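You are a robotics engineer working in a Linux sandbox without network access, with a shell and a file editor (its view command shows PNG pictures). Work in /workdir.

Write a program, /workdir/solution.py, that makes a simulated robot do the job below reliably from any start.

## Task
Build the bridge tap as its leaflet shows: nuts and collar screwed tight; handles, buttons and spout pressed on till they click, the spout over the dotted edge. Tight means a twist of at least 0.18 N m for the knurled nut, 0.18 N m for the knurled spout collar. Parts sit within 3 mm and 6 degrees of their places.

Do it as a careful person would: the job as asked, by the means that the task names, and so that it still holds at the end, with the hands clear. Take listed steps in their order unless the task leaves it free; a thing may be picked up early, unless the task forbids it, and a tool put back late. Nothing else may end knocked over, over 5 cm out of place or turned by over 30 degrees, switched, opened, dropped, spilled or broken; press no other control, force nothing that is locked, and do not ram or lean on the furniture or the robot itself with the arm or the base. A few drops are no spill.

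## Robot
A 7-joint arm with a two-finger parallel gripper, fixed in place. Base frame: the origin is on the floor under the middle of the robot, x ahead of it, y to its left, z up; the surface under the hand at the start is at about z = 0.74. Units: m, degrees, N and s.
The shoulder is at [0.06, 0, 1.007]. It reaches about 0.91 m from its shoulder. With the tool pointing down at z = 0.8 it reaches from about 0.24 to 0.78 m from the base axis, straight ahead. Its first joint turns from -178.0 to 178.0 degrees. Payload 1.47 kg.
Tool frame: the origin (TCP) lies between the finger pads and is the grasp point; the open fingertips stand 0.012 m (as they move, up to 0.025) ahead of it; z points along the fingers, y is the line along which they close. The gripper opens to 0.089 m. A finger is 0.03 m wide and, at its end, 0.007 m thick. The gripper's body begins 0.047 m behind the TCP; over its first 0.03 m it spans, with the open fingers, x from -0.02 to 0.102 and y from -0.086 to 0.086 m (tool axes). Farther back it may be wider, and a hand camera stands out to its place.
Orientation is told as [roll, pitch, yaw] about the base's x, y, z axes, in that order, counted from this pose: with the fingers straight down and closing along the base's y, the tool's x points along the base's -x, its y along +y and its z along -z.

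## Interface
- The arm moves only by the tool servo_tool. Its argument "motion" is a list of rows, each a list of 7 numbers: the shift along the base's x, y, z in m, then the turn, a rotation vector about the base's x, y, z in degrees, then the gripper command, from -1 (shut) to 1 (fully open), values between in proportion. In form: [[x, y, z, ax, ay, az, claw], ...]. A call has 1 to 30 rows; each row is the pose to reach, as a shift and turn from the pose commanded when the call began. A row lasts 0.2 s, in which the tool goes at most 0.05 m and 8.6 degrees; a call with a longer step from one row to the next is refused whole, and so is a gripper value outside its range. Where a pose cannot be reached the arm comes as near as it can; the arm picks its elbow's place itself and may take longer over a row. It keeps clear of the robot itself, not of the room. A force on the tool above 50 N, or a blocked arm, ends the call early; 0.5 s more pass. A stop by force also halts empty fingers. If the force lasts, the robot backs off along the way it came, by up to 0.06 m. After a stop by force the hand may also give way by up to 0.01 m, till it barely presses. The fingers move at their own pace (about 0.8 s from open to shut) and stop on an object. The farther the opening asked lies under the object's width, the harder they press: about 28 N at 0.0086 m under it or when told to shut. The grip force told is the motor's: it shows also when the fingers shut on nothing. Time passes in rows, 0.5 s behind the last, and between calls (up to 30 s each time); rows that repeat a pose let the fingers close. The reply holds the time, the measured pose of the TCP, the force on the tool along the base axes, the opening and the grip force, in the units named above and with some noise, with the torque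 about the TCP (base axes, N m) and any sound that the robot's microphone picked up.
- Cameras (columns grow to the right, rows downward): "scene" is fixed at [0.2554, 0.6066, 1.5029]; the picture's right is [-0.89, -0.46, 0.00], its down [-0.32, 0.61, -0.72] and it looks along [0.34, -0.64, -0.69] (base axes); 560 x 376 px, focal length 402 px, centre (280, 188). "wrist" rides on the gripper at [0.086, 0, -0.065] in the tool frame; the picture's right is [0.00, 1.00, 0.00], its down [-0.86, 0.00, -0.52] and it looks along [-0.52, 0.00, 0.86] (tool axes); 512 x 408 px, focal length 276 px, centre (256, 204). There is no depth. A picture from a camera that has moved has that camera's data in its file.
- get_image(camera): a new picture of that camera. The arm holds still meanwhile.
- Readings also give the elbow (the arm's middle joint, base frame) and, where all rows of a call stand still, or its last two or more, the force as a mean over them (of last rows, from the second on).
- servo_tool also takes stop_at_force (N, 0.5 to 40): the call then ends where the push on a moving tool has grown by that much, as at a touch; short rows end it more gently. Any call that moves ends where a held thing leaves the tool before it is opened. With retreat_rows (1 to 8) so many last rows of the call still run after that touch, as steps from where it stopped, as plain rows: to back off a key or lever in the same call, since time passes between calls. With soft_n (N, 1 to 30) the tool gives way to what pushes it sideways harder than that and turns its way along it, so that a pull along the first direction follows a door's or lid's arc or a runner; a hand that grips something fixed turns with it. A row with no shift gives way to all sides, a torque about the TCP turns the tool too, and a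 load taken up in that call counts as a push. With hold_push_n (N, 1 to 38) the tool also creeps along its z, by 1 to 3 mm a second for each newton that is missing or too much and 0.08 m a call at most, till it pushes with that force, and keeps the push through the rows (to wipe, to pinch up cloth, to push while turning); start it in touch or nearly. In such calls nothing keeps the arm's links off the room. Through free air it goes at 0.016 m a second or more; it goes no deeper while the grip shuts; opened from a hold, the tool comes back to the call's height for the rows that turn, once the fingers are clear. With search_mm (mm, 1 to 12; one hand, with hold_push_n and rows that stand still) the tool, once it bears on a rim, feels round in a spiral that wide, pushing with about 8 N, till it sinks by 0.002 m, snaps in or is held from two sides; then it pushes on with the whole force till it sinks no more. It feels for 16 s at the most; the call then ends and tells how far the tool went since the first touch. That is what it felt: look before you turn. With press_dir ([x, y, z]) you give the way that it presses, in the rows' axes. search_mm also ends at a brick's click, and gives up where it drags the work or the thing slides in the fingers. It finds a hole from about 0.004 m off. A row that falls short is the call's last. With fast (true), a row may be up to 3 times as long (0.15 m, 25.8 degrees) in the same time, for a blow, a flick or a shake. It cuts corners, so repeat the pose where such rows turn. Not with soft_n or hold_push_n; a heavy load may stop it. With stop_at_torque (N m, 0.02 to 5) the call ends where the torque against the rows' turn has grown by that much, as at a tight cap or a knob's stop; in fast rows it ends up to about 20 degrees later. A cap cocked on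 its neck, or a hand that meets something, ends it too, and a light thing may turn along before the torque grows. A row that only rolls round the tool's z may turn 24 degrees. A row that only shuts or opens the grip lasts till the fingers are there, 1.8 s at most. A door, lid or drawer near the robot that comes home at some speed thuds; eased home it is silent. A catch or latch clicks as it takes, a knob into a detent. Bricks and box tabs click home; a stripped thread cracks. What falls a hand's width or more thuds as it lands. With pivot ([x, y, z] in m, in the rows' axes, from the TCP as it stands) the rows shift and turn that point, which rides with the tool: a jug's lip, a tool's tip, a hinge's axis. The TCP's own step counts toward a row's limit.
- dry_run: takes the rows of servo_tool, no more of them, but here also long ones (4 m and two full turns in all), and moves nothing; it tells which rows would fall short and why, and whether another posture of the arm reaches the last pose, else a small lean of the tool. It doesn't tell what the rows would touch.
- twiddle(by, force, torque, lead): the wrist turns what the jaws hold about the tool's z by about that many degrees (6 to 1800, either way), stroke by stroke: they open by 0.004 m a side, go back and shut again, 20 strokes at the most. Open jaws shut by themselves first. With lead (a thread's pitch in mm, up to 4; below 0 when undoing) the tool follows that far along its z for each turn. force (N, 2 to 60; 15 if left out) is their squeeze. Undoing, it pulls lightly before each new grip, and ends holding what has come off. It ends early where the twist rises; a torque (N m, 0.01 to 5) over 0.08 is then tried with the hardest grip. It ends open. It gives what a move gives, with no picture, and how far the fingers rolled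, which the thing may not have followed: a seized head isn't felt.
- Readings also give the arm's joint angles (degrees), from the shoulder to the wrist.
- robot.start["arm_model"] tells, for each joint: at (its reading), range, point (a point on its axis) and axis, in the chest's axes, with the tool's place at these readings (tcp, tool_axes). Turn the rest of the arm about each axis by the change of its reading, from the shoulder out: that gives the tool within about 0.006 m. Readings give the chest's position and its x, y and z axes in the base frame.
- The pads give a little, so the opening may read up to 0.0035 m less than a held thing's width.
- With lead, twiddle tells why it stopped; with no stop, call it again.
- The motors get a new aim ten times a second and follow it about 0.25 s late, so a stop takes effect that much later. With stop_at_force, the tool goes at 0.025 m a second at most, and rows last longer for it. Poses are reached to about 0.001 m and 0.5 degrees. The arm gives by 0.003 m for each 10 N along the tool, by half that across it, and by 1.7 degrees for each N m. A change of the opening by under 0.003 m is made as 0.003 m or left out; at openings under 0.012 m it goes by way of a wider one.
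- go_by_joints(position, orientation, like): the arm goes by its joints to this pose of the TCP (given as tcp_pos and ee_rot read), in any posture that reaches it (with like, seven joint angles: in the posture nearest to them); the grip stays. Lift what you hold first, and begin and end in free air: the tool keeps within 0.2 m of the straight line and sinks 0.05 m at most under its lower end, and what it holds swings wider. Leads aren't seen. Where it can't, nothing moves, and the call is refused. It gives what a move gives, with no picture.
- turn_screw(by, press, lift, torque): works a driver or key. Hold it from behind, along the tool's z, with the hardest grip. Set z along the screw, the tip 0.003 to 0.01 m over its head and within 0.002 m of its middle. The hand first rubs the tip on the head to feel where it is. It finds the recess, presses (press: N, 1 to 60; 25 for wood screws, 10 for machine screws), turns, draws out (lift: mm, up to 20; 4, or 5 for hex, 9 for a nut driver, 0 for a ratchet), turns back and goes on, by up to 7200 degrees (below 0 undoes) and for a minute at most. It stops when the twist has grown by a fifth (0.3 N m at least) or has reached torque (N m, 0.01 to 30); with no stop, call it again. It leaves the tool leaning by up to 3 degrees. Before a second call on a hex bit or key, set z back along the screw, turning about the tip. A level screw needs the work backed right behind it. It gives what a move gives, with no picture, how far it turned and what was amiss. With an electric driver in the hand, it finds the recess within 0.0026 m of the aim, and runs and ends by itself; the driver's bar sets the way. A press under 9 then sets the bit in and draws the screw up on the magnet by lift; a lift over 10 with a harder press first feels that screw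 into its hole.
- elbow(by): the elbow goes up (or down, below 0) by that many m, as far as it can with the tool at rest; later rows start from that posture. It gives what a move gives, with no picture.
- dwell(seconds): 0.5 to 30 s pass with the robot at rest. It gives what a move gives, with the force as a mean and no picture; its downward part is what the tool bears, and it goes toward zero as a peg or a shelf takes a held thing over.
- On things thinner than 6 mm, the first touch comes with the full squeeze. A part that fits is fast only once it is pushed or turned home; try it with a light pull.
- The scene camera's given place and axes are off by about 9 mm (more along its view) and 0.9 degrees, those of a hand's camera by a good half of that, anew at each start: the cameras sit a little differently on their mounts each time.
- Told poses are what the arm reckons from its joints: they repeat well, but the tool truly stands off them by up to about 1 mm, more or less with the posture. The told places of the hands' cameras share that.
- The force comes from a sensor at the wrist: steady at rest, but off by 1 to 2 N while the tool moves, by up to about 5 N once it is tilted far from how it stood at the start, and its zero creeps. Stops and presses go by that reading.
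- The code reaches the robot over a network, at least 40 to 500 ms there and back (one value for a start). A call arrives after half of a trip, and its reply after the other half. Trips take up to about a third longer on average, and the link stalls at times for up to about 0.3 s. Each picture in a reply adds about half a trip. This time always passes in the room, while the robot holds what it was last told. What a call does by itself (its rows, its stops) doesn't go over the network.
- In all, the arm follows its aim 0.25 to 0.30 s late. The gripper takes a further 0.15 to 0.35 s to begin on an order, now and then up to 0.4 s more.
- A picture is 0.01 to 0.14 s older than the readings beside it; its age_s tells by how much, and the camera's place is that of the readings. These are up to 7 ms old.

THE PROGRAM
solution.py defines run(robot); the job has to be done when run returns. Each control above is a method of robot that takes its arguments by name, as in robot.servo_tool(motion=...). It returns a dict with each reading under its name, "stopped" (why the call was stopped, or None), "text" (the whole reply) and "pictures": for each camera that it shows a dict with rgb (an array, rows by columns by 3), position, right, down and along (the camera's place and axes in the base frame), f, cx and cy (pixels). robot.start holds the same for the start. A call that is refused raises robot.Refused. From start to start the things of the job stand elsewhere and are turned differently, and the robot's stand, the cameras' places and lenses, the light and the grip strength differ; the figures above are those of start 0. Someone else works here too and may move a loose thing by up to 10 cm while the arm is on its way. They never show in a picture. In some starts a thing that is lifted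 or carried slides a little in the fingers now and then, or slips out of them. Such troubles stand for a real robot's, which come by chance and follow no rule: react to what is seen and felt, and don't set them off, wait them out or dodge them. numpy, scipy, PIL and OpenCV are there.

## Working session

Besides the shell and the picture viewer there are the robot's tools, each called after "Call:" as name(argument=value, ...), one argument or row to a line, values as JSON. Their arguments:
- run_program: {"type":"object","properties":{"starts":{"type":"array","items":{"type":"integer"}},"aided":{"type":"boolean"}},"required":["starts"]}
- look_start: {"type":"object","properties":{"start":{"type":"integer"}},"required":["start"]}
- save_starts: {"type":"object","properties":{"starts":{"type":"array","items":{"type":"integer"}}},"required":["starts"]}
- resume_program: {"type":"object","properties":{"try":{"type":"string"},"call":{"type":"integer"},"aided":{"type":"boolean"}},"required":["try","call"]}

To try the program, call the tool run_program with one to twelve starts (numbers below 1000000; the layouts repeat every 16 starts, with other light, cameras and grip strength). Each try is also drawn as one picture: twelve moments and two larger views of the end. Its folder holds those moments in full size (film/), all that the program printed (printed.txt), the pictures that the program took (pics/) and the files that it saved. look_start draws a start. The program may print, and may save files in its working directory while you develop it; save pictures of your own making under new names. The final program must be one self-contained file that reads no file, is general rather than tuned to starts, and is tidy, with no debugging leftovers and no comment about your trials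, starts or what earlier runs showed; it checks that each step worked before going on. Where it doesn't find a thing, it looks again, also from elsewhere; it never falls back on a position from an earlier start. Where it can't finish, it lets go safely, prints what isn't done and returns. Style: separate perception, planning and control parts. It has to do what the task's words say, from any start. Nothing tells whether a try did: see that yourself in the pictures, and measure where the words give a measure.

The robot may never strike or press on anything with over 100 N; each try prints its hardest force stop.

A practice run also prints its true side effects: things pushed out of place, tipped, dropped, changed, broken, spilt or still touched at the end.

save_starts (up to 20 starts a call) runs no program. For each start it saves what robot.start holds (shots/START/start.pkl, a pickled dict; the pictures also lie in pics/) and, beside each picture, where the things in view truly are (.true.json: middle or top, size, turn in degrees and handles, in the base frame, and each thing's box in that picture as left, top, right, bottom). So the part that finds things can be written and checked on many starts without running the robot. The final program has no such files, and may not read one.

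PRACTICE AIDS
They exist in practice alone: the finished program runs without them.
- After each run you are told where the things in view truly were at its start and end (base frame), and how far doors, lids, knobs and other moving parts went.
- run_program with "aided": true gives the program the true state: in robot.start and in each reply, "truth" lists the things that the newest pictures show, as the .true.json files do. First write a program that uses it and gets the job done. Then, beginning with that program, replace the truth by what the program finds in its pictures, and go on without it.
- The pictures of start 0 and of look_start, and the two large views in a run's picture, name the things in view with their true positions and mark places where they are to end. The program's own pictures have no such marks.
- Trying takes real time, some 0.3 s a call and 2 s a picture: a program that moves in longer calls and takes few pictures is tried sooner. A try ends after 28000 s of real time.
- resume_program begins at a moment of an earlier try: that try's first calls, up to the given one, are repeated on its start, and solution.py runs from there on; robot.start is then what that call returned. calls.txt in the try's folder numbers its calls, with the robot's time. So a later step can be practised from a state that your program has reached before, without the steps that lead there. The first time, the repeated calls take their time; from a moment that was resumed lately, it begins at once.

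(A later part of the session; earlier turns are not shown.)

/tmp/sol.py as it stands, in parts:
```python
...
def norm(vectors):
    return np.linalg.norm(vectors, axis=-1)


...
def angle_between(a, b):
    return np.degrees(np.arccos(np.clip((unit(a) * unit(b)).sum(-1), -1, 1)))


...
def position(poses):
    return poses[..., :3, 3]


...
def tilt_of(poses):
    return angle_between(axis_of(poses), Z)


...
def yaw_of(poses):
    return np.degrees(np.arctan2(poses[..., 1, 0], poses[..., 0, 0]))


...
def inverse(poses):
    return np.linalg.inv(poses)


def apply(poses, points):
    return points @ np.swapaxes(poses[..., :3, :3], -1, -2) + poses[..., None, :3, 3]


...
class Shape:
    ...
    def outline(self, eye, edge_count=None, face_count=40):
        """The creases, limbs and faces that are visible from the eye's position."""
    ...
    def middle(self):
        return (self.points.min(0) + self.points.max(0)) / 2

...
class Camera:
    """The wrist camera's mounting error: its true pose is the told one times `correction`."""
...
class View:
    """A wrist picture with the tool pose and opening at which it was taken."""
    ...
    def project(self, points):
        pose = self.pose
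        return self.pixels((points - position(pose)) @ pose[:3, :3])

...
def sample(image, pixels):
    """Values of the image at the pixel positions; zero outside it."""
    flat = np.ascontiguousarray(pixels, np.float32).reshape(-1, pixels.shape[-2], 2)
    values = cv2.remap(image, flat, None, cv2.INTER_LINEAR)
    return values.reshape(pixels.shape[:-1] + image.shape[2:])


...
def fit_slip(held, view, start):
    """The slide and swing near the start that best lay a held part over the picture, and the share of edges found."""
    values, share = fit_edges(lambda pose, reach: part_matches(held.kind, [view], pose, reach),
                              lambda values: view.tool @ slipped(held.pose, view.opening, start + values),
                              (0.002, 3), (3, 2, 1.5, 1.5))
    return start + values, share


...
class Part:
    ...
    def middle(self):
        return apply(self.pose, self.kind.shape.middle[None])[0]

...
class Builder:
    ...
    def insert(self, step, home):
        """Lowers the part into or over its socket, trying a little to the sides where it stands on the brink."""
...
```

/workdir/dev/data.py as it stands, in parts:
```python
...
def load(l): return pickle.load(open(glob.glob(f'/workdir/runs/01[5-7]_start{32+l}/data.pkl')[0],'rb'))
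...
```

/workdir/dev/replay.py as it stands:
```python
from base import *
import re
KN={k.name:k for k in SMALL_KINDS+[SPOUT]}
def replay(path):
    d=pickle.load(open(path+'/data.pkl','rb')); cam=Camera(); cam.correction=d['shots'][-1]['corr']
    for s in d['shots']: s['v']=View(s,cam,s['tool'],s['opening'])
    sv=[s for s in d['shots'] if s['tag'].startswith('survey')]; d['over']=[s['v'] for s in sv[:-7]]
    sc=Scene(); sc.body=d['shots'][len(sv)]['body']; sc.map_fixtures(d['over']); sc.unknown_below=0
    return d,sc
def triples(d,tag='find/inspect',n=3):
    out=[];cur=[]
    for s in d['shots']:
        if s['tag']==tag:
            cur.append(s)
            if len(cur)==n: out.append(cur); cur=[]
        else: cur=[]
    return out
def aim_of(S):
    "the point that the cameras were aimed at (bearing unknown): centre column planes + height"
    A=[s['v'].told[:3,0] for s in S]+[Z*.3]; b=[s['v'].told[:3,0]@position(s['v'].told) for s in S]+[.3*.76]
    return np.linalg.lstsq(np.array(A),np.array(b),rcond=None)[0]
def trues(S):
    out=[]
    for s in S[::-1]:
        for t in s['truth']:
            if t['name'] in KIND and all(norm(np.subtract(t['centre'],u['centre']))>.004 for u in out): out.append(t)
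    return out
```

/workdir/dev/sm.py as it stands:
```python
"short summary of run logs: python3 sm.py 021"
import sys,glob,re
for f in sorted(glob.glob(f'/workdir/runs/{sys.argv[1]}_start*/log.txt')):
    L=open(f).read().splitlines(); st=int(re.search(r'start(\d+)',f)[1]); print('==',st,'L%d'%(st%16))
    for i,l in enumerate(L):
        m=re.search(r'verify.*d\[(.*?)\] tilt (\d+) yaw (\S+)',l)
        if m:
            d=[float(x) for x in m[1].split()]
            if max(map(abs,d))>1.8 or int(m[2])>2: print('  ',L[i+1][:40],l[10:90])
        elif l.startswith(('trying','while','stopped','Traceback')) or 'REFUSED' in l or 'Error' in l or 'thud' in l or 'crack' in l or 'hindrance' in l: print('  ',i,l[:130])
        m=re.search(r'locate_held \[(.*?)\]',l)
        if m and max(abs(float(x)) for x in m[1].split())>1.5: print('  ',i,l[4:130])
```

Call:
run_program(
  starts=[90,94,84,89],
  aided=true,
)

```text
start 90: the program ran to its end; ended at 1380 s after 733 calls; force stops 0; side effects: none; picture: runs/023_start90/film.png
truly, at the start (base frame, m): valve seat middle [0.548, -0.073, 0.757], turned 24.0 degrees; red tap cartridge middle [0.619, 0.408, 0.779], turned -13.0 degrees; valve shroud middle [0.708, 0.138, 0.765], turned -88.0 degrees; valve seat middle [0.505, 0.348, 0.757], turned 129.0 degrees; blue tap cartridge middle [0.782, 0.042, 0.752], turned 92.0 degrees; valve shroud middle [0.691, 0.387, 0.765], turned 107.0 degrees; spout bush middle [0.499, -0.025, 0.758], turned -137.0 degrees; knurled nut middle [0.742, -0.126, 0.755], turned -79.0 degrees; cross handle middle [0.654, -0.061, 0.766], turned -84.0 degrees; red index button middle [0.561, 0.519, 0.76], turned -119.0 degrees; knurled nut middle [0.719, 0.547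, 0.758], turned -151.0 degrees; cross handle middle [0.605, 0.465, 0.766], turned 90.0 degrees; blue index button middle [0.741, -0.179, 0.748], turned -23.0 degrees; knurled spout collar middle [0.603, -0.13, 0.762], turned 120.0 degrees; swan neck spout middle [0.522, 0.465, 0.863], turned 180.0 degrees; tap leaflet middle [0.344, 0.293, 0.873], turned 87.0 degrees
truly, at the end (base frame, m): 
mounted 4 retries 8 ['stopped, as too many tries went wrong; not done: knurled nut (red side), knurled nut (blue side), va']  t1379 rss1142

start 94: the program ran to its end; ended at 2128 s after 1036 calls; force stops 0; side effects: none; picture: runs/023_start94/film.png
truly, at the start (base frame, m): valve seat middle [0.538, -0.082, 0.757], turned 180.0 degrees; red tap cartridge middle [0.639, -0.266, 0.779], turned -14.0 degrees; valve shroud middle [0.681, 0.136, 0.765], turned 179.0 degrees; valve seat middle [0.748, -0.076, 0.757], turned 91.0 degrees; blue tap cartridge middle [0.702, 0.221, 0.779], turned -19.0 degrees; valve shroud middle [0.774, -0.161, 0.763], turned 81.0 degrees; spout bush middle [0.76, 0.124, 0.758], turned 96.0 degrees; knurled nut middle [0.541, 0.324, 0.757], turned 175.0 degrees; cross handle middle [0.645, 0.215, 0.766], turned -90.0 degrees; red index button middle [0.66, -0.385, 0.76], turned -90.0 degrees; knurled nut middle [0.541, -0.352, 0.758], turned -51.0 degrees; cross handle middle [0.796, -0.313, 0.754], turned -86.0 degrees; blue index button middle [0.599, 0.275, 0.76], turned 38.0 degrees; knurled spout collar middle [0.532, 0.263, 0.762], turned -5.0 degrees; swan neck spout middle [0.728, -0.315, 0.863], turned 0.0 degrees
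truly, at the end (base frame, m): valve shroud middle [0.64, 0.04, 0.865], turned 164.0 degrees; valve shroud middle [0.639, -0.141, 0.865], turned 108.0 degrees; cross handle middle [0.64, 0.04, 0.896], turned -90.0 degrees; red index button middle [0.64, 0.04, 0.912], turned 37.0 degrees; cross handle middle [0.64, -0.14, 0.896], turned 0.0 degrees; knurled spout collar middle [0.64, -0.05, 0.876], turned -46.0 degrees; swan neck spout middle [0.585, -0.051, 0.955], turned -90.0 degrees; tap body middle [0.64, -0.05, 0.814], turned -90.0 degrees; tap kit board middle [0.64, -0.05, 0.808], turned -90.0 degrees; tap leaflet middle [0.907, 0.013, 0.873], turned -90.0 degrees
mounted 15 retries 0 []  t2128 rss1003

start 84: the program ran to its end; ended at 3420 s after 1735 calls; force stops 0; side effects: none; picture: runs/023_start84/film.png
truly, at the start (base frame, m): valve seat middle [0.656, 0.022, 0.757], turned 91.0 degrees; red tap cartridge middle [0.754, -0.218, 0.779], turned 99.0 degrees; valve shroud middle [0.522, -0.097, 0.765], turned -89.0 degrees; valve seat middle [0.571, -0.415, 0.757], turned -34.0 degrees; blue tap cartridge middle [0.609, 0.062, 0.779], turned -90.0 degrees; valve shroud middle [0.63, -0.316, 0.765], turned 85.0 degrees; spout bush middle [0.714, 0.063, 0.758], turned 115.0 degrees; knurled nut middle [0.528, 0.174, 0.758], turned 105.0 degrees; cross handle middle [0.536, 0.024, 0.766], turned -19.0 degrees; red index button middle [0.527, -0.266, 0.76], turned -59.0 degrees; knurled nut middle [0.54, -0.516, 0.758], turned -67.0 degrees; cross handle middle [0.782, -0.291, 0.757], turned 53.0 degrees; blue index button middle [0.611, 0.259, 0.748], turned 87.0 degrees; knurled spout collar middle [0.725, 0.125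, 0.762], turned -90.0 degrees; swan neck spout middle [0.728, -0.415, 0.863], turned 0.0 degrees
truly, at the end (base frame, m): valve shroud middle [0.64, -0.06, 0.865], turned -30.0 degrees; valve shroud middle [0.64, -0.241, 0.865], turned 171.0 degrees; spout bush middle [0.64, -0.15, 0.877], turned 87.0 degrees; cross handle middle [0.64, -0.06, 0.896], turned -90.0 degrees; red index button middle [0.64, -0.06, 0.912], turned -32.0 degrees; cross handle middle [0.64, -0.24, 0.896], turned -4.0 degrees; blue index button middle [0.64, -0.24, 0.912], turned 79.0 degrees; knurled spout collar middle [0.64, -0.15, 0.876], turned -105.0 degrees; swan neck spout middle [0.683, -0.141, 0.805], turned -127.0 degrees; tap body middle [0.64, -0.15, 0.814], turned -90.0 degrees; tap kit board middle [0.64, -0.15, 0.808], turned -90.0 degrees; tap leaflet middle [0.934, -0.199, 0.873], turned -89.0 degrees
mounted 14 retries 1 ['stopped, as the spout is not to be found; not done: spout (middle)']  t3419 rss2745

start 89: the program ran to its end; ended at 2048 s after 1078 calls; force stops 0; side effects: none; picture: runs/023_start89/film.png
truly, at the start (base frame, m): valve seat middle [0.521, -0.116, 0.757], turned 119.0 degrees; red tap cartridge middle [0.551, -0.3, 0.779], turned 171.0 degrees; valve shroud middle [0.5, 0.24, 0.761], turned -100.0 degrees; valve seat middle [0.565, -0.18, 0.757], turned -90.0 degrees; blue tap cartridge middle [0.54, 0.027, 0.779], turned 99.0 degrees; valve shroud middle [0.748, -0.101, 0.765], turned -178.0 degrees; spout bush middle [0.797, 0.121, 0.746], turned -130.0 degrees; knurled nut middle [0.665, 0.26, 0.758], turned -52.0 degrees; cross handle middle [0.542, 0.119, 0.766], turned 7.0 degrees; red index button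 middle [0.437, -0.332, 0.749], turned 19.0 degrees; knurled nut middle [0.59, -0.35, 0.758], turned -14.0 degrees; cross handle middle [0.642, -0.197, 0.766], turned 33.0 degrees; blue index button middle [0.664, 0.191, 0.76], turned 123.0 degrees; knurled spout collar middle [0.594, 0.243, 0.762], turned -57.0 degrees; swan neck spout middle [0.728, -0.265, 0.863], turned 0.0 degrees; tap body middle [0.64, 0.0, 0.814], turned -90.0 degrees
truly, at the end (base frame, m): valve shroud middle [0.64, 0.089, 0.865], turned 114.0 degrees; valve shroud middle [0.64, -0.09, 0.865], turned -176.0 degrees; cross handle middle [0.64, 0.09, 0.896], turned 1.0 degrees; red index button middle [0.64, 0.09, 0.912], turned 169.0 degrees; cross handle middle [0.64, -0.09, 0.896], turned 0.0 degrees; blue index button middle [0.64, -0.09, 0.912], turned 110.0 degrees; knurled spout collar middle [0.64, 0.0, 0.876], turned -77.0 degrees; swan neck spout middle [0.585, -0.002, 0.955], turned -89.0 degrees; tap body middle [0.64, 0.0, 0.814], turned -90.0 degrees; tap kit board middle [0.64, 0.0, 0.808], turned -90.0 degrees; tap leaflet middle [0.918, -0.081, 0.873], turned -89.0 degrees
mounted 15 retries 0 []  t2048 rss783
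```

```bash
cd /workdir; python3 dev/sm.py 023; echo; grep -v '^       press' runs/023_start90/log.txt | tail -n 48 | cut -c1-200
```

```text
== 84 L4
   341    REFUSED go_by_joints it found no way there; nothing moved
   420 trying again, as the spout won't go on
   424 stopped, as the spout is not to be found; not done: spout (middle)
== 89 L9
== 90 L10
   123 trying again, as a straight move fell short: stopped in row 5: the held thing left the tool; the commanded pose is now the measure
   124 while getting clear, the knurled nut is not in the fingers as it should be
   130 #434 777s hindrance(<knurled nut [718.4 547.7 758.8] tilt 0 e197>, restanding) ->  
   133 #434 777s hindrance(<knurled nut [718.4 547.7 758.8] tilt 0 e197>, restanding) ->  
   136 #434 777s hindrance(<knurled nut [718.4 547.7 758.8] tilt 0 e197>, restanding) ->  
   139 #434 777s hindrance(<knurled nut [718.4 547.7 758.8] tilt 0 e197>, dragging) -> <spout [520.1 465.2 862.8] tilt 0 einf> 
   149 #490 887s hindrance(<knurled nut [718.3 547.6 758.9] tilt 0 e198>, restanding) ->  
   151 #490 887s hindrance(<knurled nut [718.3 547.6 758.9] tilt 0 e198>, restanding) ->  
   153 #490 887s hindrance(<knurled nut [718.3 547.6 758.9] tilt 0 e198>, restanding) ->  
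   162 #537 986s hindrance(<knurled nut [717.8 547.2 758.9] tilt 0 e200>, restanding) ->  
   164 #537 986s hindrance(<knurled nut [717.8 547.2 758.9] tilt 0 e200>, restanding) ->  
   166 #537 986s hindrance(<knurled nut [717.8 547.2 758.9] tilt 0 e200>, restanding) ->  
   175 #589 1092s hindrance(<knurled nut [720.3 550.1 758.8] tilt 0 e195>, restanding) ->  
   177 #589 1092s hindrance(<knurled nut [720.3 550.1 758.8] tilt 0 e195>, restanding) ->  
   179 #589 1092s hindrance(<knurled nut [720.3 550.1 758.8] tilt 0 e195>, restanding) ->  
   188 #639 1191s hindrance(<knurled nut [722.8 550.2 758.8] tilt 0 e191>, restanding) ->  
   190 #639 1191s hindrance(<knurled nut [722.8 550.2 758.8] tilt 0 e191>, restanding) ->  
   192 #639 1191s hindrance(<knurled nut [722.8 550.2 758.8] tilt 0 e191>, restanding) ->  
   194 #639 1191s hindrance(<knurled nut [722.8 550.2 758.8] tilt 0 e191>, dragging) ->  
   195 trying again, as the knurled nut is out of reach
   199 #653 1223s hindrance(<knurled nut [722.7 550.  758.9] tilt 0 e194>, restanding) ->  
   201 #653 1223s hindrance(<knurled nut [722.7 550.  758.9] tilt 0 e194>, restanding) ->  
   203 #653 1223s hindrance(<knurled nut [722.7 550.  758.9] tilt 0 e194>, restanding) ->  
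   205 #653 1223s hindrance(<knurled nut [722.7 550.  758.9] tilt 0 e194>, dragging) ->  
   206 trying again, as the knurled nut is out of reach
   210 #669 1250s hindrance(<knurled nut [722.8 550.1 758.8] tilt 0 e190>, restanding) ->  
   212 #669 1250s hindrance(<knurled nut [722.8 550.1 758.8] tilt 0 e190>, restanding) ->  
   214 #669 1250s hindrance(<knurled nut [722.8 550.1 758.8] tilt 0 e190>, restanding) ->  
   216 #669 1250s hindrance(<knurled nut [722.8 550.1 758.8] tilt 0 e190>, dragging) ->  
   217 trying again, as the knurled nut is out of reach
   221 #683 1281s hindrance(<knurled nut [722.8 550.  758.9] tilt 0 e194>, restanding) ->  
   223 #683 1281s hindrance(<knurled nut [722.8 550.  758.9] tilt 0 e194>, restanding) ->  
   225 #683 1281s hindrance(<knurled nut [722.8 550.  758.9] tilt 0 e194>, restanding) ->  
   227 #683 1281s hindrance(<knurled nut [722.8 550.  758.9] tilt 0 e194>, dragging) ->  
   228 trying again, as the knurled nut is out of reach
   232 #699 1308s hindrance(<knurled nut [722.7 550.1 758.9] tilt 0 e186>, restanding) ->  
   234 #699 1308s hindrance(<knurled nut [722.7 550.1 758.9] tilt 0 e186>, restanding) ->  
   236 #699 1308s hindrance(<knurled nut [722.7 550.1 758.9] tilt 0 e186>, restanding) ->  
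   238 #699 1308s hindrance(<knurled nut [722.7 550.1 758.9] tilt 0 e186>, dragging) ->  
   239 trying again, as the knurled nut is out of reach
   243 #713 1337s hindrance(<knurled nut [722.6 550.  758.8] tilt 0 e193>, restanding) ->  
   245 #713 1337s hindrance(<knurled nut [722.6 550.  758.8] tilt 0 e193>, restanding) ->  
   247 #713 1337s hindrance(<knurled nut [722.6 550.  758.8] tilt 0 e193>, restanding) ->  
   249 #713 1337s hindrance(<knurled nut [722.6 550.  758.8] tilt 0 e193>, dragging) ->  
   250 trying again, as the knurled nut is out of reach
   254 #729 1365s hindrance(<knurled nut [722.7 550.3 758.8] tilt 0 e188>, restanding) ->  
   256 #729 1365s hindrance(<knurled nut [722.7 550.3 758.8] tilt 0 e188>, restanding) ->  
   258 #729 1365s hindrance(<knurled nut [722.7 550.3 758.8] tilt 0 e188>, restanding) ->  
   260 #729 1365s hindrance(<knurled nut [722.7 550.3 758.8] tilt 0 e188>, dragging) ->  
   261 trying again, as the knurled nut is out of reach
   262 stopped, as too many tries went wrong; not done: knurled nut (red side), knurled nut (blue side), valve shroud (red side), valve s
== 94 L14
   193 #650 1357s hindrance(<cross handle [ 795.9 -313.6  754. ] tilt 0 e74>, restanding) -> <spout [ 727.  -315.4  862.6] tilt 0 einf> 
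   205    REFUSED go_by_joints it found no way there; nothing moved

#669 1250s dragging(<knurled nut [722.8 550.1 758.8] tilt 0 e190>) ->  
#669 1250s hindrance(<knurled nut [722.8 550.1 758.8] tilt 0 e190>, dragging) ->  
trying again, as the knurled nut is out of reach
#683 1281s inspect(<knurled nut [722.8 550.1 758.8] tilt 0 e190>) -> <knurled nut [722.8 550.  758.9] tilt 0 e194> 
#683 1281s upright(<knurled nut [722.8 550.  758.9] tilt 0 e194>, 0.0020, ) ->  
#683 1281s restanding(<knurled nut [722.8 550.  758.9] tilt 0 e194>) ->  
#683 1281s hindrance(<knurled nut [722.8 550.  758.9] tilt 0 e194>, restanding) ->  
#683 1281s restanding(<knurled nut [722.8 550.  758.9] tilt 0 e194>) ->  
#683 1281s hindrance(<knurled nut [722.8 550.  758.9] tilt 0 e194>, restanding) ->  
#683 1281s restanding(<knurled nut [722.8 550.  758.9] tilt 0 e194>) ->  
#683 1281s hindrance(<knurled nut [722.8 550.  758.9] tilt 0 e194>, restanding) ->  
#683 1281s dragging(<knurled nut [722.8 550.  758.9] tilt 0 e194>) ->  
#683 1281s hindrance(<knurled nut [722.8 550.  758.9] tilt 0 e194>, dragging) ->  
trying again, as the knurled nut is out of reach
#699 1308s inspect(<knurled nut [722.8 550.  758.9] tilt 0 e194>) -> <knurled nut [722.7 550.1 758.9] tilt 0 e186>  cpu6
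#699 1308s upright(<knurled nut [722.7 550.1 758.9] tilt 0 e186>, 0.0020, ) ->  
#699 1308s restanding(<knurled nut [722.7 550.1 758.9] tilt 0 e186>) ->  
#699 1308s hindrance(<knurled nut [722.7 550.1 758.9] tilt 0 e186>, restanding) ->  
#699 1308s restanding(<knurled nut [722.7 550.1 758.9] tilt 0 e186>) ->  
#699 1308s hindrance(<knurled nut [722.7 550.1 758.9] tilt 0 e186>, restanding) ->  
#699 1308s restanding(<knurled nut [722.7 550.1 758.9] tilt 0 e186>) ->  
#699 1308s hindrance(<knurled nut [722.7 550.1 758.9] tilt 0 e186>, restanding) ->  
#699 1308s dragging(<knurled nut [722.7 550.1 758.9] tilt 0 e186>) ->  
#699 1308s hindrance(<knurled nut [722.7 550.1 758.9] tilt 0 e186>, dragging) ->  
trying again, as the knurled nut is out of reach
#713 1337s inspect(<knurled nut [722.7 550.1 758.9] tilt 0 e186>) -> <knurled nut [722.6 550.  758.8] tilt 0 e193> 
#713 1337s upright(<knurled nut [722.6 550.  758.8] tilt 0 e193>, 0.0020, ) ->  
#713 1337s restanding(<knurled nut [722.6 550.  758.8] tilt 0 e193>) ->  
#713 1337s hindrance(<knurled nut [722.6 550.  758.8] tilt 0 e193>, restanding) ->  
#713 1337s restanding(<knurled nut [722.6 550.  758.8] tilt 0 e193>) ->  
#713 1337s hindrance(<knurled nut [722.6 550.  758.8] tilt 0 e193>, restanding) ->  
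#713 1337s restanding(<knurled nut [722.6 550.  758.8] tilt 0 e193>) ->  
#713 1337s hindrance(<knurled nut [722.6 550.  758.8] tilt 0 e193>, restanding) ->  
#713 1337s dragging(<knurled nut [722.6 550.  758.8] tilt 0 e193>) ->  
#713 1337s hindrance(<knurled nut [722.6 550.  758.8] tilt 0 e193>, dragging) ->  
trying again, as the knurled nut is out of reach
#729 1365s inspect(<knurled nut [722.6 550.  758.8] tilt 0 e193>) -> <knurled nut [722.7 550.3 758.8] tilt 0 e188>  cpu6
#729 1365s upright(<knurled nut [722.7 550.3 758.8] tilt 0 e188>, 0.0020, ) ->  
#729 1365s restanding(<knurled nut [722.7 550.3 758.8] tilt 0 e188>) ->  
#729 1365s hindrance(<knurled nut [722.7 550.3 758.8] tilt 0 e188>, restanding) ->  
#729 1365s restanding(<knurled nut [722.7 550.3 758.8] tilt 0 e188>) ->  
#729 1365s hindrance(<knurled nut [722.7 550.3 758.8] tilt 0 e188>, restanding) ->  
#729 1365s restanding(<knurled nut [722.7 550.3 758.8] tilt 0 e188>) ->  
#729 1365s hindrance(<knurled nut [722.7 550.3 758.8] tilt 0 e188>, restanding) ->  
#729 1365s dragging(<knurled nut [722.7 550.3 758.8] tilt 0 e188>) ->  
#729 1365s hindrance(<knurled nut [722.7 550.3 758.8] tilt 0 e188>, dragging) ->  
trying again, as the knurled nut is out of reach
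stopped, as too many tries went wrong; not done: knurled nut (red side), knurled nut (blue side), valve shroud (red side), valve shroud (blue side), cross handle (red side), cross handle (blue side), 
```

```bash
cd /workdir; grep -v '^       press' runs/023_start84/log.txt | tail -n 22 | cut -c1-220; grep -E 'upright(ness)\(' runs/023*/log.txt | cut -c10-150
```

```text
#1604 3211s press(7, 1.0068) ->  tcp [ 641.1 -143.2 1013.6] w20.0 F[ 0. -1. -1.]
#1609 3219s feel_down(0.0442, 0.0015) -> True tcp [ 641.7 -141.4 1013.9] w20.0 F[ 0. -1. -1.]
#1612 3223s press(7, 1.0068) ->  tcp [ 641.8 -142.1 1013.8] w20.0 F[ 1. -1. -1.]
#1617 3231s feel_down(0.0443, 0.0015) -> True tcp [ 641.9 -140.2 1014.1] w20.0 F[ 0. -1. -2.]
#1620 3235s press(7, 1.0068) ->  tcp [ 642.3 -140.4 1015. ] w20.0 F[ 0. -1. -2.]
#1625 3243s feel_down(0.0440, 0.0015) -> True tcp [ 639.4 -139.6 1013.8] w20.0 F[ 0. -1. -2.]
#1628 3247s press(7, 1.0068) ->  tcp [ 639.9 -139.7 1015. ] w20.0 F[ 0. -1. -2.]
#1633 3255s feel_down(0.0440, 0.0015) -> True tcp [ 638.5 -140.7 1013.8] w20.0 F[ 0. -1. -2.]
#1636 3259s press(7, 1.0068) ->  tcp [ 638.6 -140.4 1016.1] w20.0 F[ 0. -1. -2.]
#1640 3265s feel_down(0.0439, 0.0015) -> True tcp [ 638.1 -141.9 1013.6] w20.0 F[ 0. -1. -2.]
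#1643 3270s press(7, 1.0068) ->  tcp [ 637.8 -142.2 1016. ] w20.0 F[ 0. -1. -2.]
#1648 3277s feel_down(0.0435, 0.0015) -> True tcp [ 638.9 -143.6 1013.4] w20.0 F[ 0. -1. -2.]
#1651 3282s press(7, 1.0068) ->  tcp [ 638.8 -143.9 1015.6] w20.0 F[ 0. -1. -2.]
#1656 3289s feel_down(0.0439, 0.0015) -> True tcp [ 640.5 -144.2 1013.4] w20.0 F[ 0. -1. -2.]
#1659 3294s press(7, 1.0068) ->  tcp [ 639.9 -144.3 1016.3] w20.0 F[ 0. -1. -2.]
#1664 3302s feel_down(0.0444, 0.0015) -> True tcp [ 641.6 -143.7 1013.7] w20.0 F[ 0. -1. -2.]
#1667 3306s press(7, 1.0068) ->  tcp [ 641.5 -143.8 1014.6] w20.0 F[ 0. -1. -2.]
trying again, as the spout won't go on
#1670 3314s feel_down(0.3244, 0.0050) -> True tcp [ 641.7 -143.8 1013.5] w20.0 F[ 0. -1. -2.]
#1681 3330s examine(spout, [ 640.3 -150.7  847.1] t0 y180, 0.0440) ->  
#1733 3415s inspect(<spout [ 670.4 -123.7  819.2] tilt 95 einf>) !! the spout is not to be found | tcp [ 673.8 -127.7 1001.4] w88.4 F[-1. -0.  0.]
stopped, as the spout is not to be found; not done: spout (middle)
start84/log.txt:#81 158s uprightness(<valve seat [656.   21.5 757.1] tilt 0 e123>) -> 0.34743872 
start84/log.txt:#137 250s uprightness(<valve seat [ 570.9 -415.4  757.1] tilt 0 e117>) -> 0.37083507 
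start84/log.txt:#1410 2792s uprightness(<spout bush [713.8  62.5 758. ] tilt 0 e120>) -> 0.12968206 
start89/log.txt:#70 121s uprightness(<valve seat [ 520.8 -116.4  756.7] tilt 0 e128>) -> 0.33533776 
start89/log.txt:#137 230s uprightness(<valve seat [ 564.9 -180.2  756.7] tilt 0 e136>) -> 0.47571063 
start89/log.txt:#842 1553s uprightness(<spout bush [ 470.  -320.   745.7] tilt 0 e119>) -> -0.02782762 
start89/log.txt:#930 1699s uprightness(<spout bush [ 468.6 -317.6  745.7] tilt 0 e121>) -> 0.1255281 
start90/log.txt:#70 138s uprightness(<valve seat [547.9 -72.3 757.3] tilt 0 e128>) -> 0.43765178 
start90/log.txt:#165 304s uprightness(<valve seat [ 540.  -219.2  745.4] tilt 0 e116>) -> 0.30516905 
start94/log.txt:#77 158s uprightness(<valve seat [538.  -82.1 757.1] tilt 0 e125>) -> 0.3311637 
start94/log.txt:#139 286s uprightness(<valve seat [748.  -76.  757.1] tilt 0 e100>) -> 0.34868252 
start94/log.txt:#888 1785s uprightness(<spout bush [760.1 123.7 758. ] tilt 0 e105>) -> 0.095558524 
```

```bash
cd /workdir; sed -n '154,186p' runs/023_start90/log.txt | grep -E 'drag|feel' | cut -c1-200; echo; grep -n -v '^       press' runs/023_start84/log.txt | grep -E -i -A8 'inspect\(<spout \[' | cut -c1-230 | head -50
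```

```text
#490 887s dragging(<knurled nut [718.3 547.6 758.9] tilt 0 e198>) -> ([700.5 532.8 792.4] t130 y40, [-46.1 -38.4   0. ]) 
#499 907s feel_down(0.0090, 0.0010) -> True tcp [700.9 533.1 792.5] w0.0 F[-1. -1.  1.]
#502 915s drag(<knurled nut [672.2 509.2 758.9] tilt 0 e198>, [700.5 532.8 792.4] t130 y40, [-46.1 -38.4   0. ]) ->  tcp [654.2 493.7 838.9] w0.0 F[-1. -1.  0.]
#537 986s dragging(<knurled nut [717.8 547.2 758.9] tilt 0 e200>) -> ([699.9 532.4 792.4] t130 y40, [-46.1 -38.4   0. ]) 
#548 1010s feel_down(0.0090, 0.0010) -> True tcp [700.2 532.8 792.4] w0.0 F[-1. -1.  1.]
#551 1018s drag(<knurled nut [671.6 508.9 758.9] tilt 0 e200>, [699.9 532.4 792.4] t130 y40, [-46.1 -38.4   0. ]) ->  tcp [652.6 493.6 838.6] w0.0 F[-1. -1.  0.]
#589 1092s dragging(<knurled nut [720.3 550.1 758.8] tilt 0 e195>) -> ([699.7 532.9 787.1] t135 y-50, [-46.1 -38.4   0. ]) 
#600 1119s feel_down(0.0090, 0.0010) -> True tcp [699.3 533.4 786.1] w0.0 F[-1. -1.  1.]
#603 1128s drag(<knurled nut [674.2 511.7 758.8] tilt 0 e195>, [699.7 532.9 787.1] t135 y-50, [-46.1 -38.4   0. ]) ->  tcp [652.7 494.4 832.1] w0.0 F[-1. -1. -0.]

338:#1523 3075s inspect(<spout [ 727.4 -414.6  862.5] tilt 0 einf>) -> <spout [ 727.4 -414.6  862.5] tilt 0 einf> 
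339:#1523 3075s slanted(<spout [ 727.4 -414.6  862.5] tilt 0 einf>, [ 640.5 -150.2  847.1] t0 y-180) -> <g w20/34 lean 30> 
340:    confirm <spout [ 727.4 -414.5  862.4] tilt 0 einf> TRUE swan neck spout d[ 0.6 -0.5  0.6] tilt 0 yaw 0.0
341:#1538 3104s grip(spout, <g w20/34 lean 30>) ->  tcp [ 719.7 -360.5  879.9] w20.0 F[-0. -1.  0.]
342:   REFUSED go_by_joints it found no way there; nothing moved
343:    locate_held [ 0.9  0.  -0.5 -0.   0.6 -0. ] ref [-0.2  0.1]  TRUE  d[-0.6 -2.5 -0.5] tilt 4 yaw -88.0
344:    locate_body [-0.2 -0.5 -0.   0.   0.  -0.1]
345:#1545 3118s hover_over(spout (middle)) -> [ 640.3 -142.   971.8] t149 y90 
346:#1553 3134s feel_down(0.0443, 0.0015) -> True tcp [ 640.1 -142.2 1013.5] w20.0 F[ 1. -1. -2.]
--
424:#1733 3415s inspect(<spout [ 670.4 -123.7  819.2] tilt 95 einf>) !! the spout is not to be found | tcp [ 673.8 -127.7 1001.4] w88.4 F[-1. -0.  0.]
425:stopped, as the spout is not to be found; not done: spout (middle)
```

```bash
cd /workdir/dev; cat > /tmp/v1.py <<'EOF'
import sys; sys.path.insert(0,'/workdir/dev')
from replay import *
d=pickle.load(open('/workdir/runs/023_start84/data.pkl','rb')); cam=Camera(); cam.correction=d['shots'][-1]['corr']
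S=[s for s in d['shots'] if s['step']==14]
print([(i,s['tag'][-14:]) for i,s in enumerate(S)])
ims=[]
for s in S[3:6]+S[7:8]:
    v=View(s,cam,s['tool'],s['opening']); im=v.rgb.copy()
    if s['held']:
        P=v.tool@s['held'][1]; o=SPOUT.shape.outline(position(inverse(P)@v.pose))
        for u in v.project(apply(P,o.points)).round().astype(int)[::2]: cv2.circle(im,tuple(map(int,u)),0,(0,255,0))
    ims.append(im)
    print([ (t['centre'],t['tilt'],t['yaw']) for t in s['truth'] if 'swan' in t['name']])
cv2.imwrite('/workdir/v/a.png',np.vstack([np.hstack(ims[:2]),np.hstack(ims[2:])])[...,::-1])
EOF
python3 /tmp/v1.py
```

```text
[(0, '_inspect_spout'), (1, '_inspect_spout'), (2, '_inspect_spout'), (3, 'pick/confirm'), (4, 'pick/note_grip'), (5, 'hover_over'), (6, 'xamine/examine'), (7, 'xamine/examine'), (8, '_inspect_spout'), (9, '_inspect_spout'), (10, '_inspect_spout'), (11, '_inspect_spout'), (12, '_inspect_spout'), (13, '_inspect_spout'), (14, '_inspect_spout'), (15, '_inspect_spout'), (16, '_inspect_spout'), (17, '_inspect_spout'), (18, '_inspect_spout'), (19, '_inspect_spout'), (20, '_inspect_spout'), (21, '_inspect_spout'), (22, '_inspect_spout')]
[([0.728, -0.415, 0.863], 0, 0.0)]
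[([0.728, -0.415, 0.863], 0, 0.0)]
[([0.586, -0.153, 1.034], 4, -88.0)]
[([0.683, -0.141, 0.805], 55, -127.0)]
```

View /workdir/v/a.png

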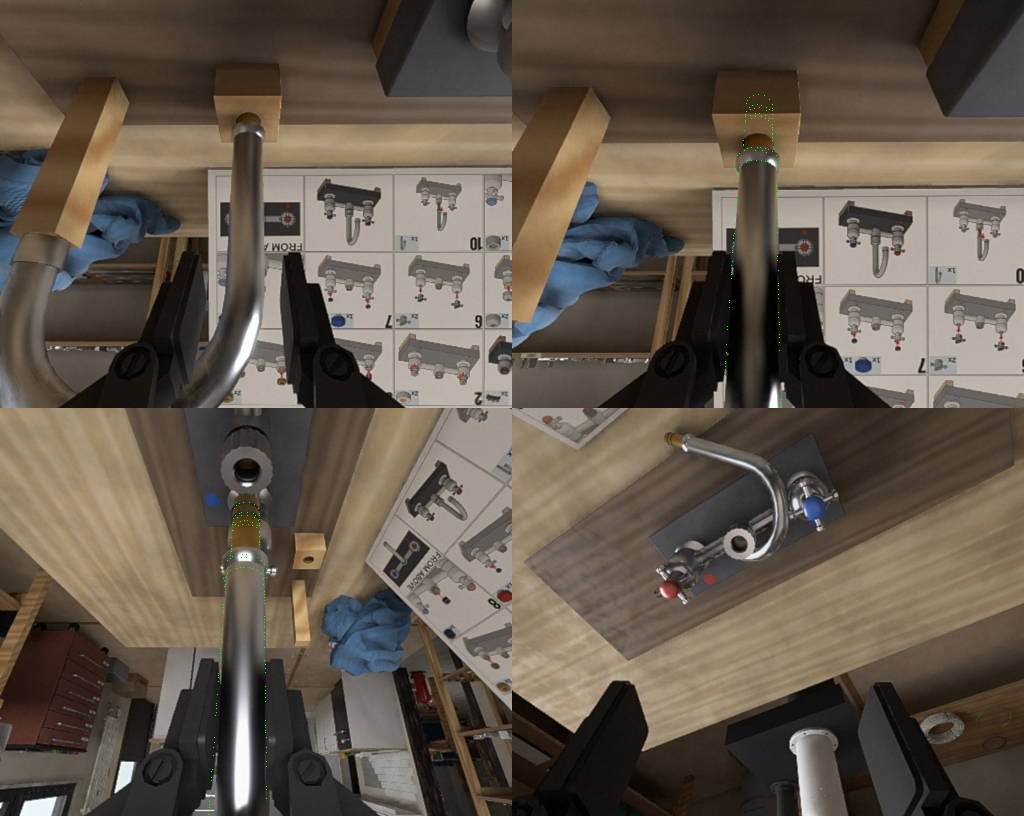

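```bash
cd /workdir/dev; cat > /tmp/v1.py <<'EOF'
import sys; sys.path.insert(0,'/workdir/dev')
from replay import *
np.set_printoptions(precision=2,suppress=True,linewidth=200)
d=pickle.load(open('/workdir/runs/023_start84/data.pkl','rb')); cam=Camera(); cam.correction=d['shots'][-1]['corr']
S=[s for s in d['shots'] if s['step']==14]
s=S[5]; v=View(s,cam,s['tool'],s['opening']); held=Part(SPOUT,s['held'][1]); ims=[]
print([t for t in s['truth'] if 'swan' in t['name']]); P=v.tool@held.pose; print('believed',position(P),tilt_of(P),yaw_of(P),P[:3,2],v.tool[:3,:3])
for sw in (-6,-4,-2,0,2,4,6):
    r=[fit_slip(held,v,np.array([sl*MM,sw])) for sl in(-3,0,3,6)]
    print(sw,[(list((a*[1e3,1]).round(1)),round(b,2)) for a,b in r])
def draw(P):
    im=cv2.resize(v.rgb[20:260,190:300],None,fx=4,fy=4,interpolation=cv2.INTER_CUBIC); im=np.clip(im*1.5,0,255).astype(np.uint8)
    if P is not None:
        o=SPOUT.shape.outline(position(inverse(P)@v.pose))
        for u in ((v.project(apply(P,o.points))-[190,20]+.5)*4-.5).round().astype(int): cv2.circle(im,tuple(map(int,u)),0,(0,255,0))
    return im
cv2.imwrite('/workdir/v/a.png',np.hstack([draw(None),draw(P)])[:640,:,::-1])
EOF
python3 /tmp/v1.py | sed 's/np.float64//g'
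```

```text
[{'name': 'swan neck spout', 'centre': [0.586, -0.153, 1.034], 'size': [0.024, 0.134, 0.217], 'yaw': -88.0, 'tilt': 4, 'foot_top_z': [0.924, 1.143]}]
believed [ 0.64 -0.15  0.93] 0.2179795496345116 179.94969743410178 [-0. -0.  1.] [[ 0.    1.    0.  ]
 [ 0.87 -0.   -0.5 ]
 [-0.5   0.   -0.87]]
-6 [([(-2.8), (-6.7)], np.float32(0.11)), ([(0.2), (-4.7)], np.float32(0.16)), ([(2.9), (-5.8)], np.float32(0.14)), ([(5.8), (-5.6)], np.float32(0.15))]
-4 [([(-2.5), (-2.3)], np.float32(0.2)), ([(-0.0), (-4.6)], np.float32(0.18)), ([(3.0), (-4.3)], np.float32(0.15)), ([(6.0), (-3.4)], np.float32(0.19))]
-2 [([(-2.9), (-1.6)], np.float32(0.21)), ([(-0.3), (-0.5)], np.float32(0.23)), ([(2.8), (-2.0)], np.float32(0.2)), ([(6.2), (-2.3)], np.float32(0.3))]
0 [([(-2.8), (0.8)], np.float32(0.24)), ([(0.3), (0.6)], np.float32(0.26)), ([(3.9), (0.3)], np.float32(0.24)), ([(5.4), (0.6)], np.float32(0.26))]
2 [([(-3.0), (2.5)], np.float32(0.19)), ([(-0.2), (2.5)], np.float32(0.17)), ([(2.7), (2.0)], np.float32(0.31)), ([(5.7), (1.7)], np.float32(0.32))]
4 [([(-1.6), (4.4)], np.float32(0.29)), ([(0.9), (2.9)], np.float32(0.26)), ([(2.8), (3.3)], np.float32(0.29)), ([(5.7), (4.2)], np.float32(0.2))]
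6 [([(-2.9), (6.8)], np.float32(0.25)), ([(0.4), (6.2)], np.float32(0.29)), ([(2.9), (6.2)], np.float32(0.25)), ([(5.6), (5.8)], np.float32(0.22))]
```

View /workdir/v/a.png

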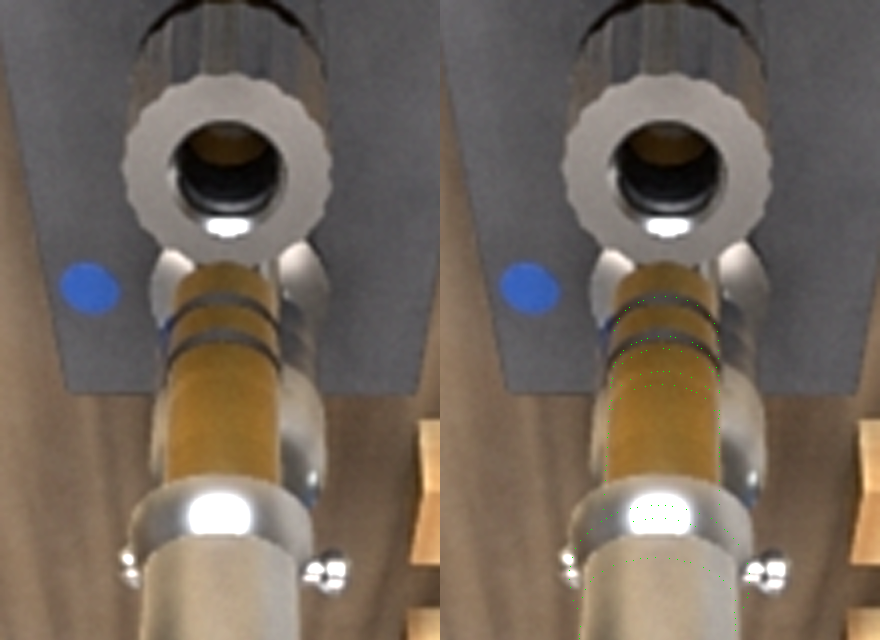

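```bash
cd /workdir/dev; cat > /tmp/s1.py <<'EOF'
import sys; sys.path.insert(0,'/workdir/dev')
from replay import *
import glob
np.set_printoptions(precision=1,suppress=True,linewidth=200)
TN={'valve seat':'seat','red cartridge':'red tap','blue cartridge':'blue tap','knurled nut':'nut','valve shroud':'shroud','cross handle':'handle','red button':'red index','blue button':'blue index','spout bush':'bush','spout collar':'collar','spout':'swan'}
out=[];n=0
for f in sorted(glob.glob('/workdir/runs/0[12][0-9]_start*/data.pkl')):
    if int(f.split('/')[3][:3])<19: continue
    d=pickle.load(open(f,'rb')); last=None
    for s in d['shots']:
        if s['tag'].endswith('note_grip'): last=s
        if s['tag']=='hover_over' and s['held'] and s['truth']:
            k=KN[s['held'][0]]; P=s['tool']@s['held'][1]; m=apply(P,k.shape.middle[None])[0]
            T=[t for t in s['truth'] if TN[k.name] in t['name'] and norm(np.array(t['centre'])-m)<.03]
            if not T: continue
            t=T[0]; dd=(np.array(t['centre'])-m)*1e3; n+=1
            out.append(dict(run=f.split('/')[3],grip=last,hover=s,true=t,corr=d['shots'][-1]['corr']))
            if t['tilt']>=2 and t['tilt']<170 or abs(dd[2])>1.6 or k is SPOUT: print(f.split('/')[3],k.name,dd,t['tilt'],t['yaw'] if k is SPOUT else '')
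print(n); pickle.dump(out,open('/workdir/v/hovers.pkl','wb'))
EOF
python3 /tmp/s1.py; cat > /tmp/v2.py <<'EOF'
import sys; sys.path.insert(0,'/workdir/dev')
from replay import *
H=[h for h in pickle.load(open('/workdir/v/hovers.pkl','rb')) if h['hover']['held'][0]=='spout']; ims=[]
for h in H:
    cam=Camera(); cam.correction=h['corr']; s=h['hover']; v=View(s,cam,s['tool'],s['opening']); P=v.tool@s['held'][1]
    if h['true']['tilt']>1: continue
    # unwrap: rows = height on the near side, columns = angle round the spigot (radius 8)
    e=position(inverse(P)@v.pose); a0=np.arctan2(e[1],e[0]); side=np.array([-np.sin(a0),np.cos(a0),0])
    z,x=np.meshgrid(np.arange(64,-10,-.1),np.arange(-15,15,.1),indexing='ij')
    pts=(z[...,None]*Z+x[...,None]*side)*MM
    im=sample(v.rgb,v.project(apply(P,pts.reshape(-1,3))).reshape(z.shape+(2,))); im=np.clip(im*1.4,0,255).astype(np.uint8)
    for zz in range(0,61,10): cv2.line(im,(0,int((64-zz)*10)),(20,int((64-zz)*10)),(0,255,0))
    for xx in (-12,-10,-8,8,10,12): cv2.line(im,(150+xx*10,0),(150+xx*10,20),(0,255,0)); cv2.line(im,(150+xx*10,720),(150+xx*10,740),(0,255,0))
    ims.append(im); print(h['run'],angle_between(e-.02*Z,Z))
cv2.imwrite('/workdir/v/a.png',np.hstack(ims[:5])[...,::-1])
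EOF
python3 /tmp/v2.py
```

```text
020_start50 spout [-0.8 -0.7  1.8] 1 -90.0
020_start55 spout [0.3 0.3 4.5] 1 -135.0
020_start56 spout [0.  0.1 5.1] 1 -90.0
021_start72 spout [-0.2  1.   2. ] 0 -90.0
021_start75 spout [-0.2 -0.1  2.2] 1 -90.0
021_start76 valve shroud [-0.4  0.7 -1.7] 0 
021_start76 valve shroud [-0.1 -0.5 -1.8] 0 
021_start76 blue button [ 0.4 -1.  -1.8] 0 
021_start76 spout [-0.2  0.8 -0.1] 0 -89.0
021_start77 cross handle [ 1.1 -0.3 -0.3] 2 
021_start77 spout [0.3 0.5 1.1] 0 -90.0
021_start79 blue cartridge [-0.4 -0.5  1.9] 0 
023_start84 spout [-0.6 -2.5 -0.5] 4 -88.0
023_start89 spout [-0.1 -1.5  1.1] 0 -89.0
023_start94 spout [0.  0.2 1.5] 0 -90.0
207
020_start50 57.05870998081322
020_start55 53.95797847127748
020_start56 57.879723458502475
021_start72 57.433767264556465
021_start75 50.79279032952943
021_start76 56.934275420272186
021_start77 46.23167413749672
023_start89 42.07353280252621
023_start94 56.81422878849909
```

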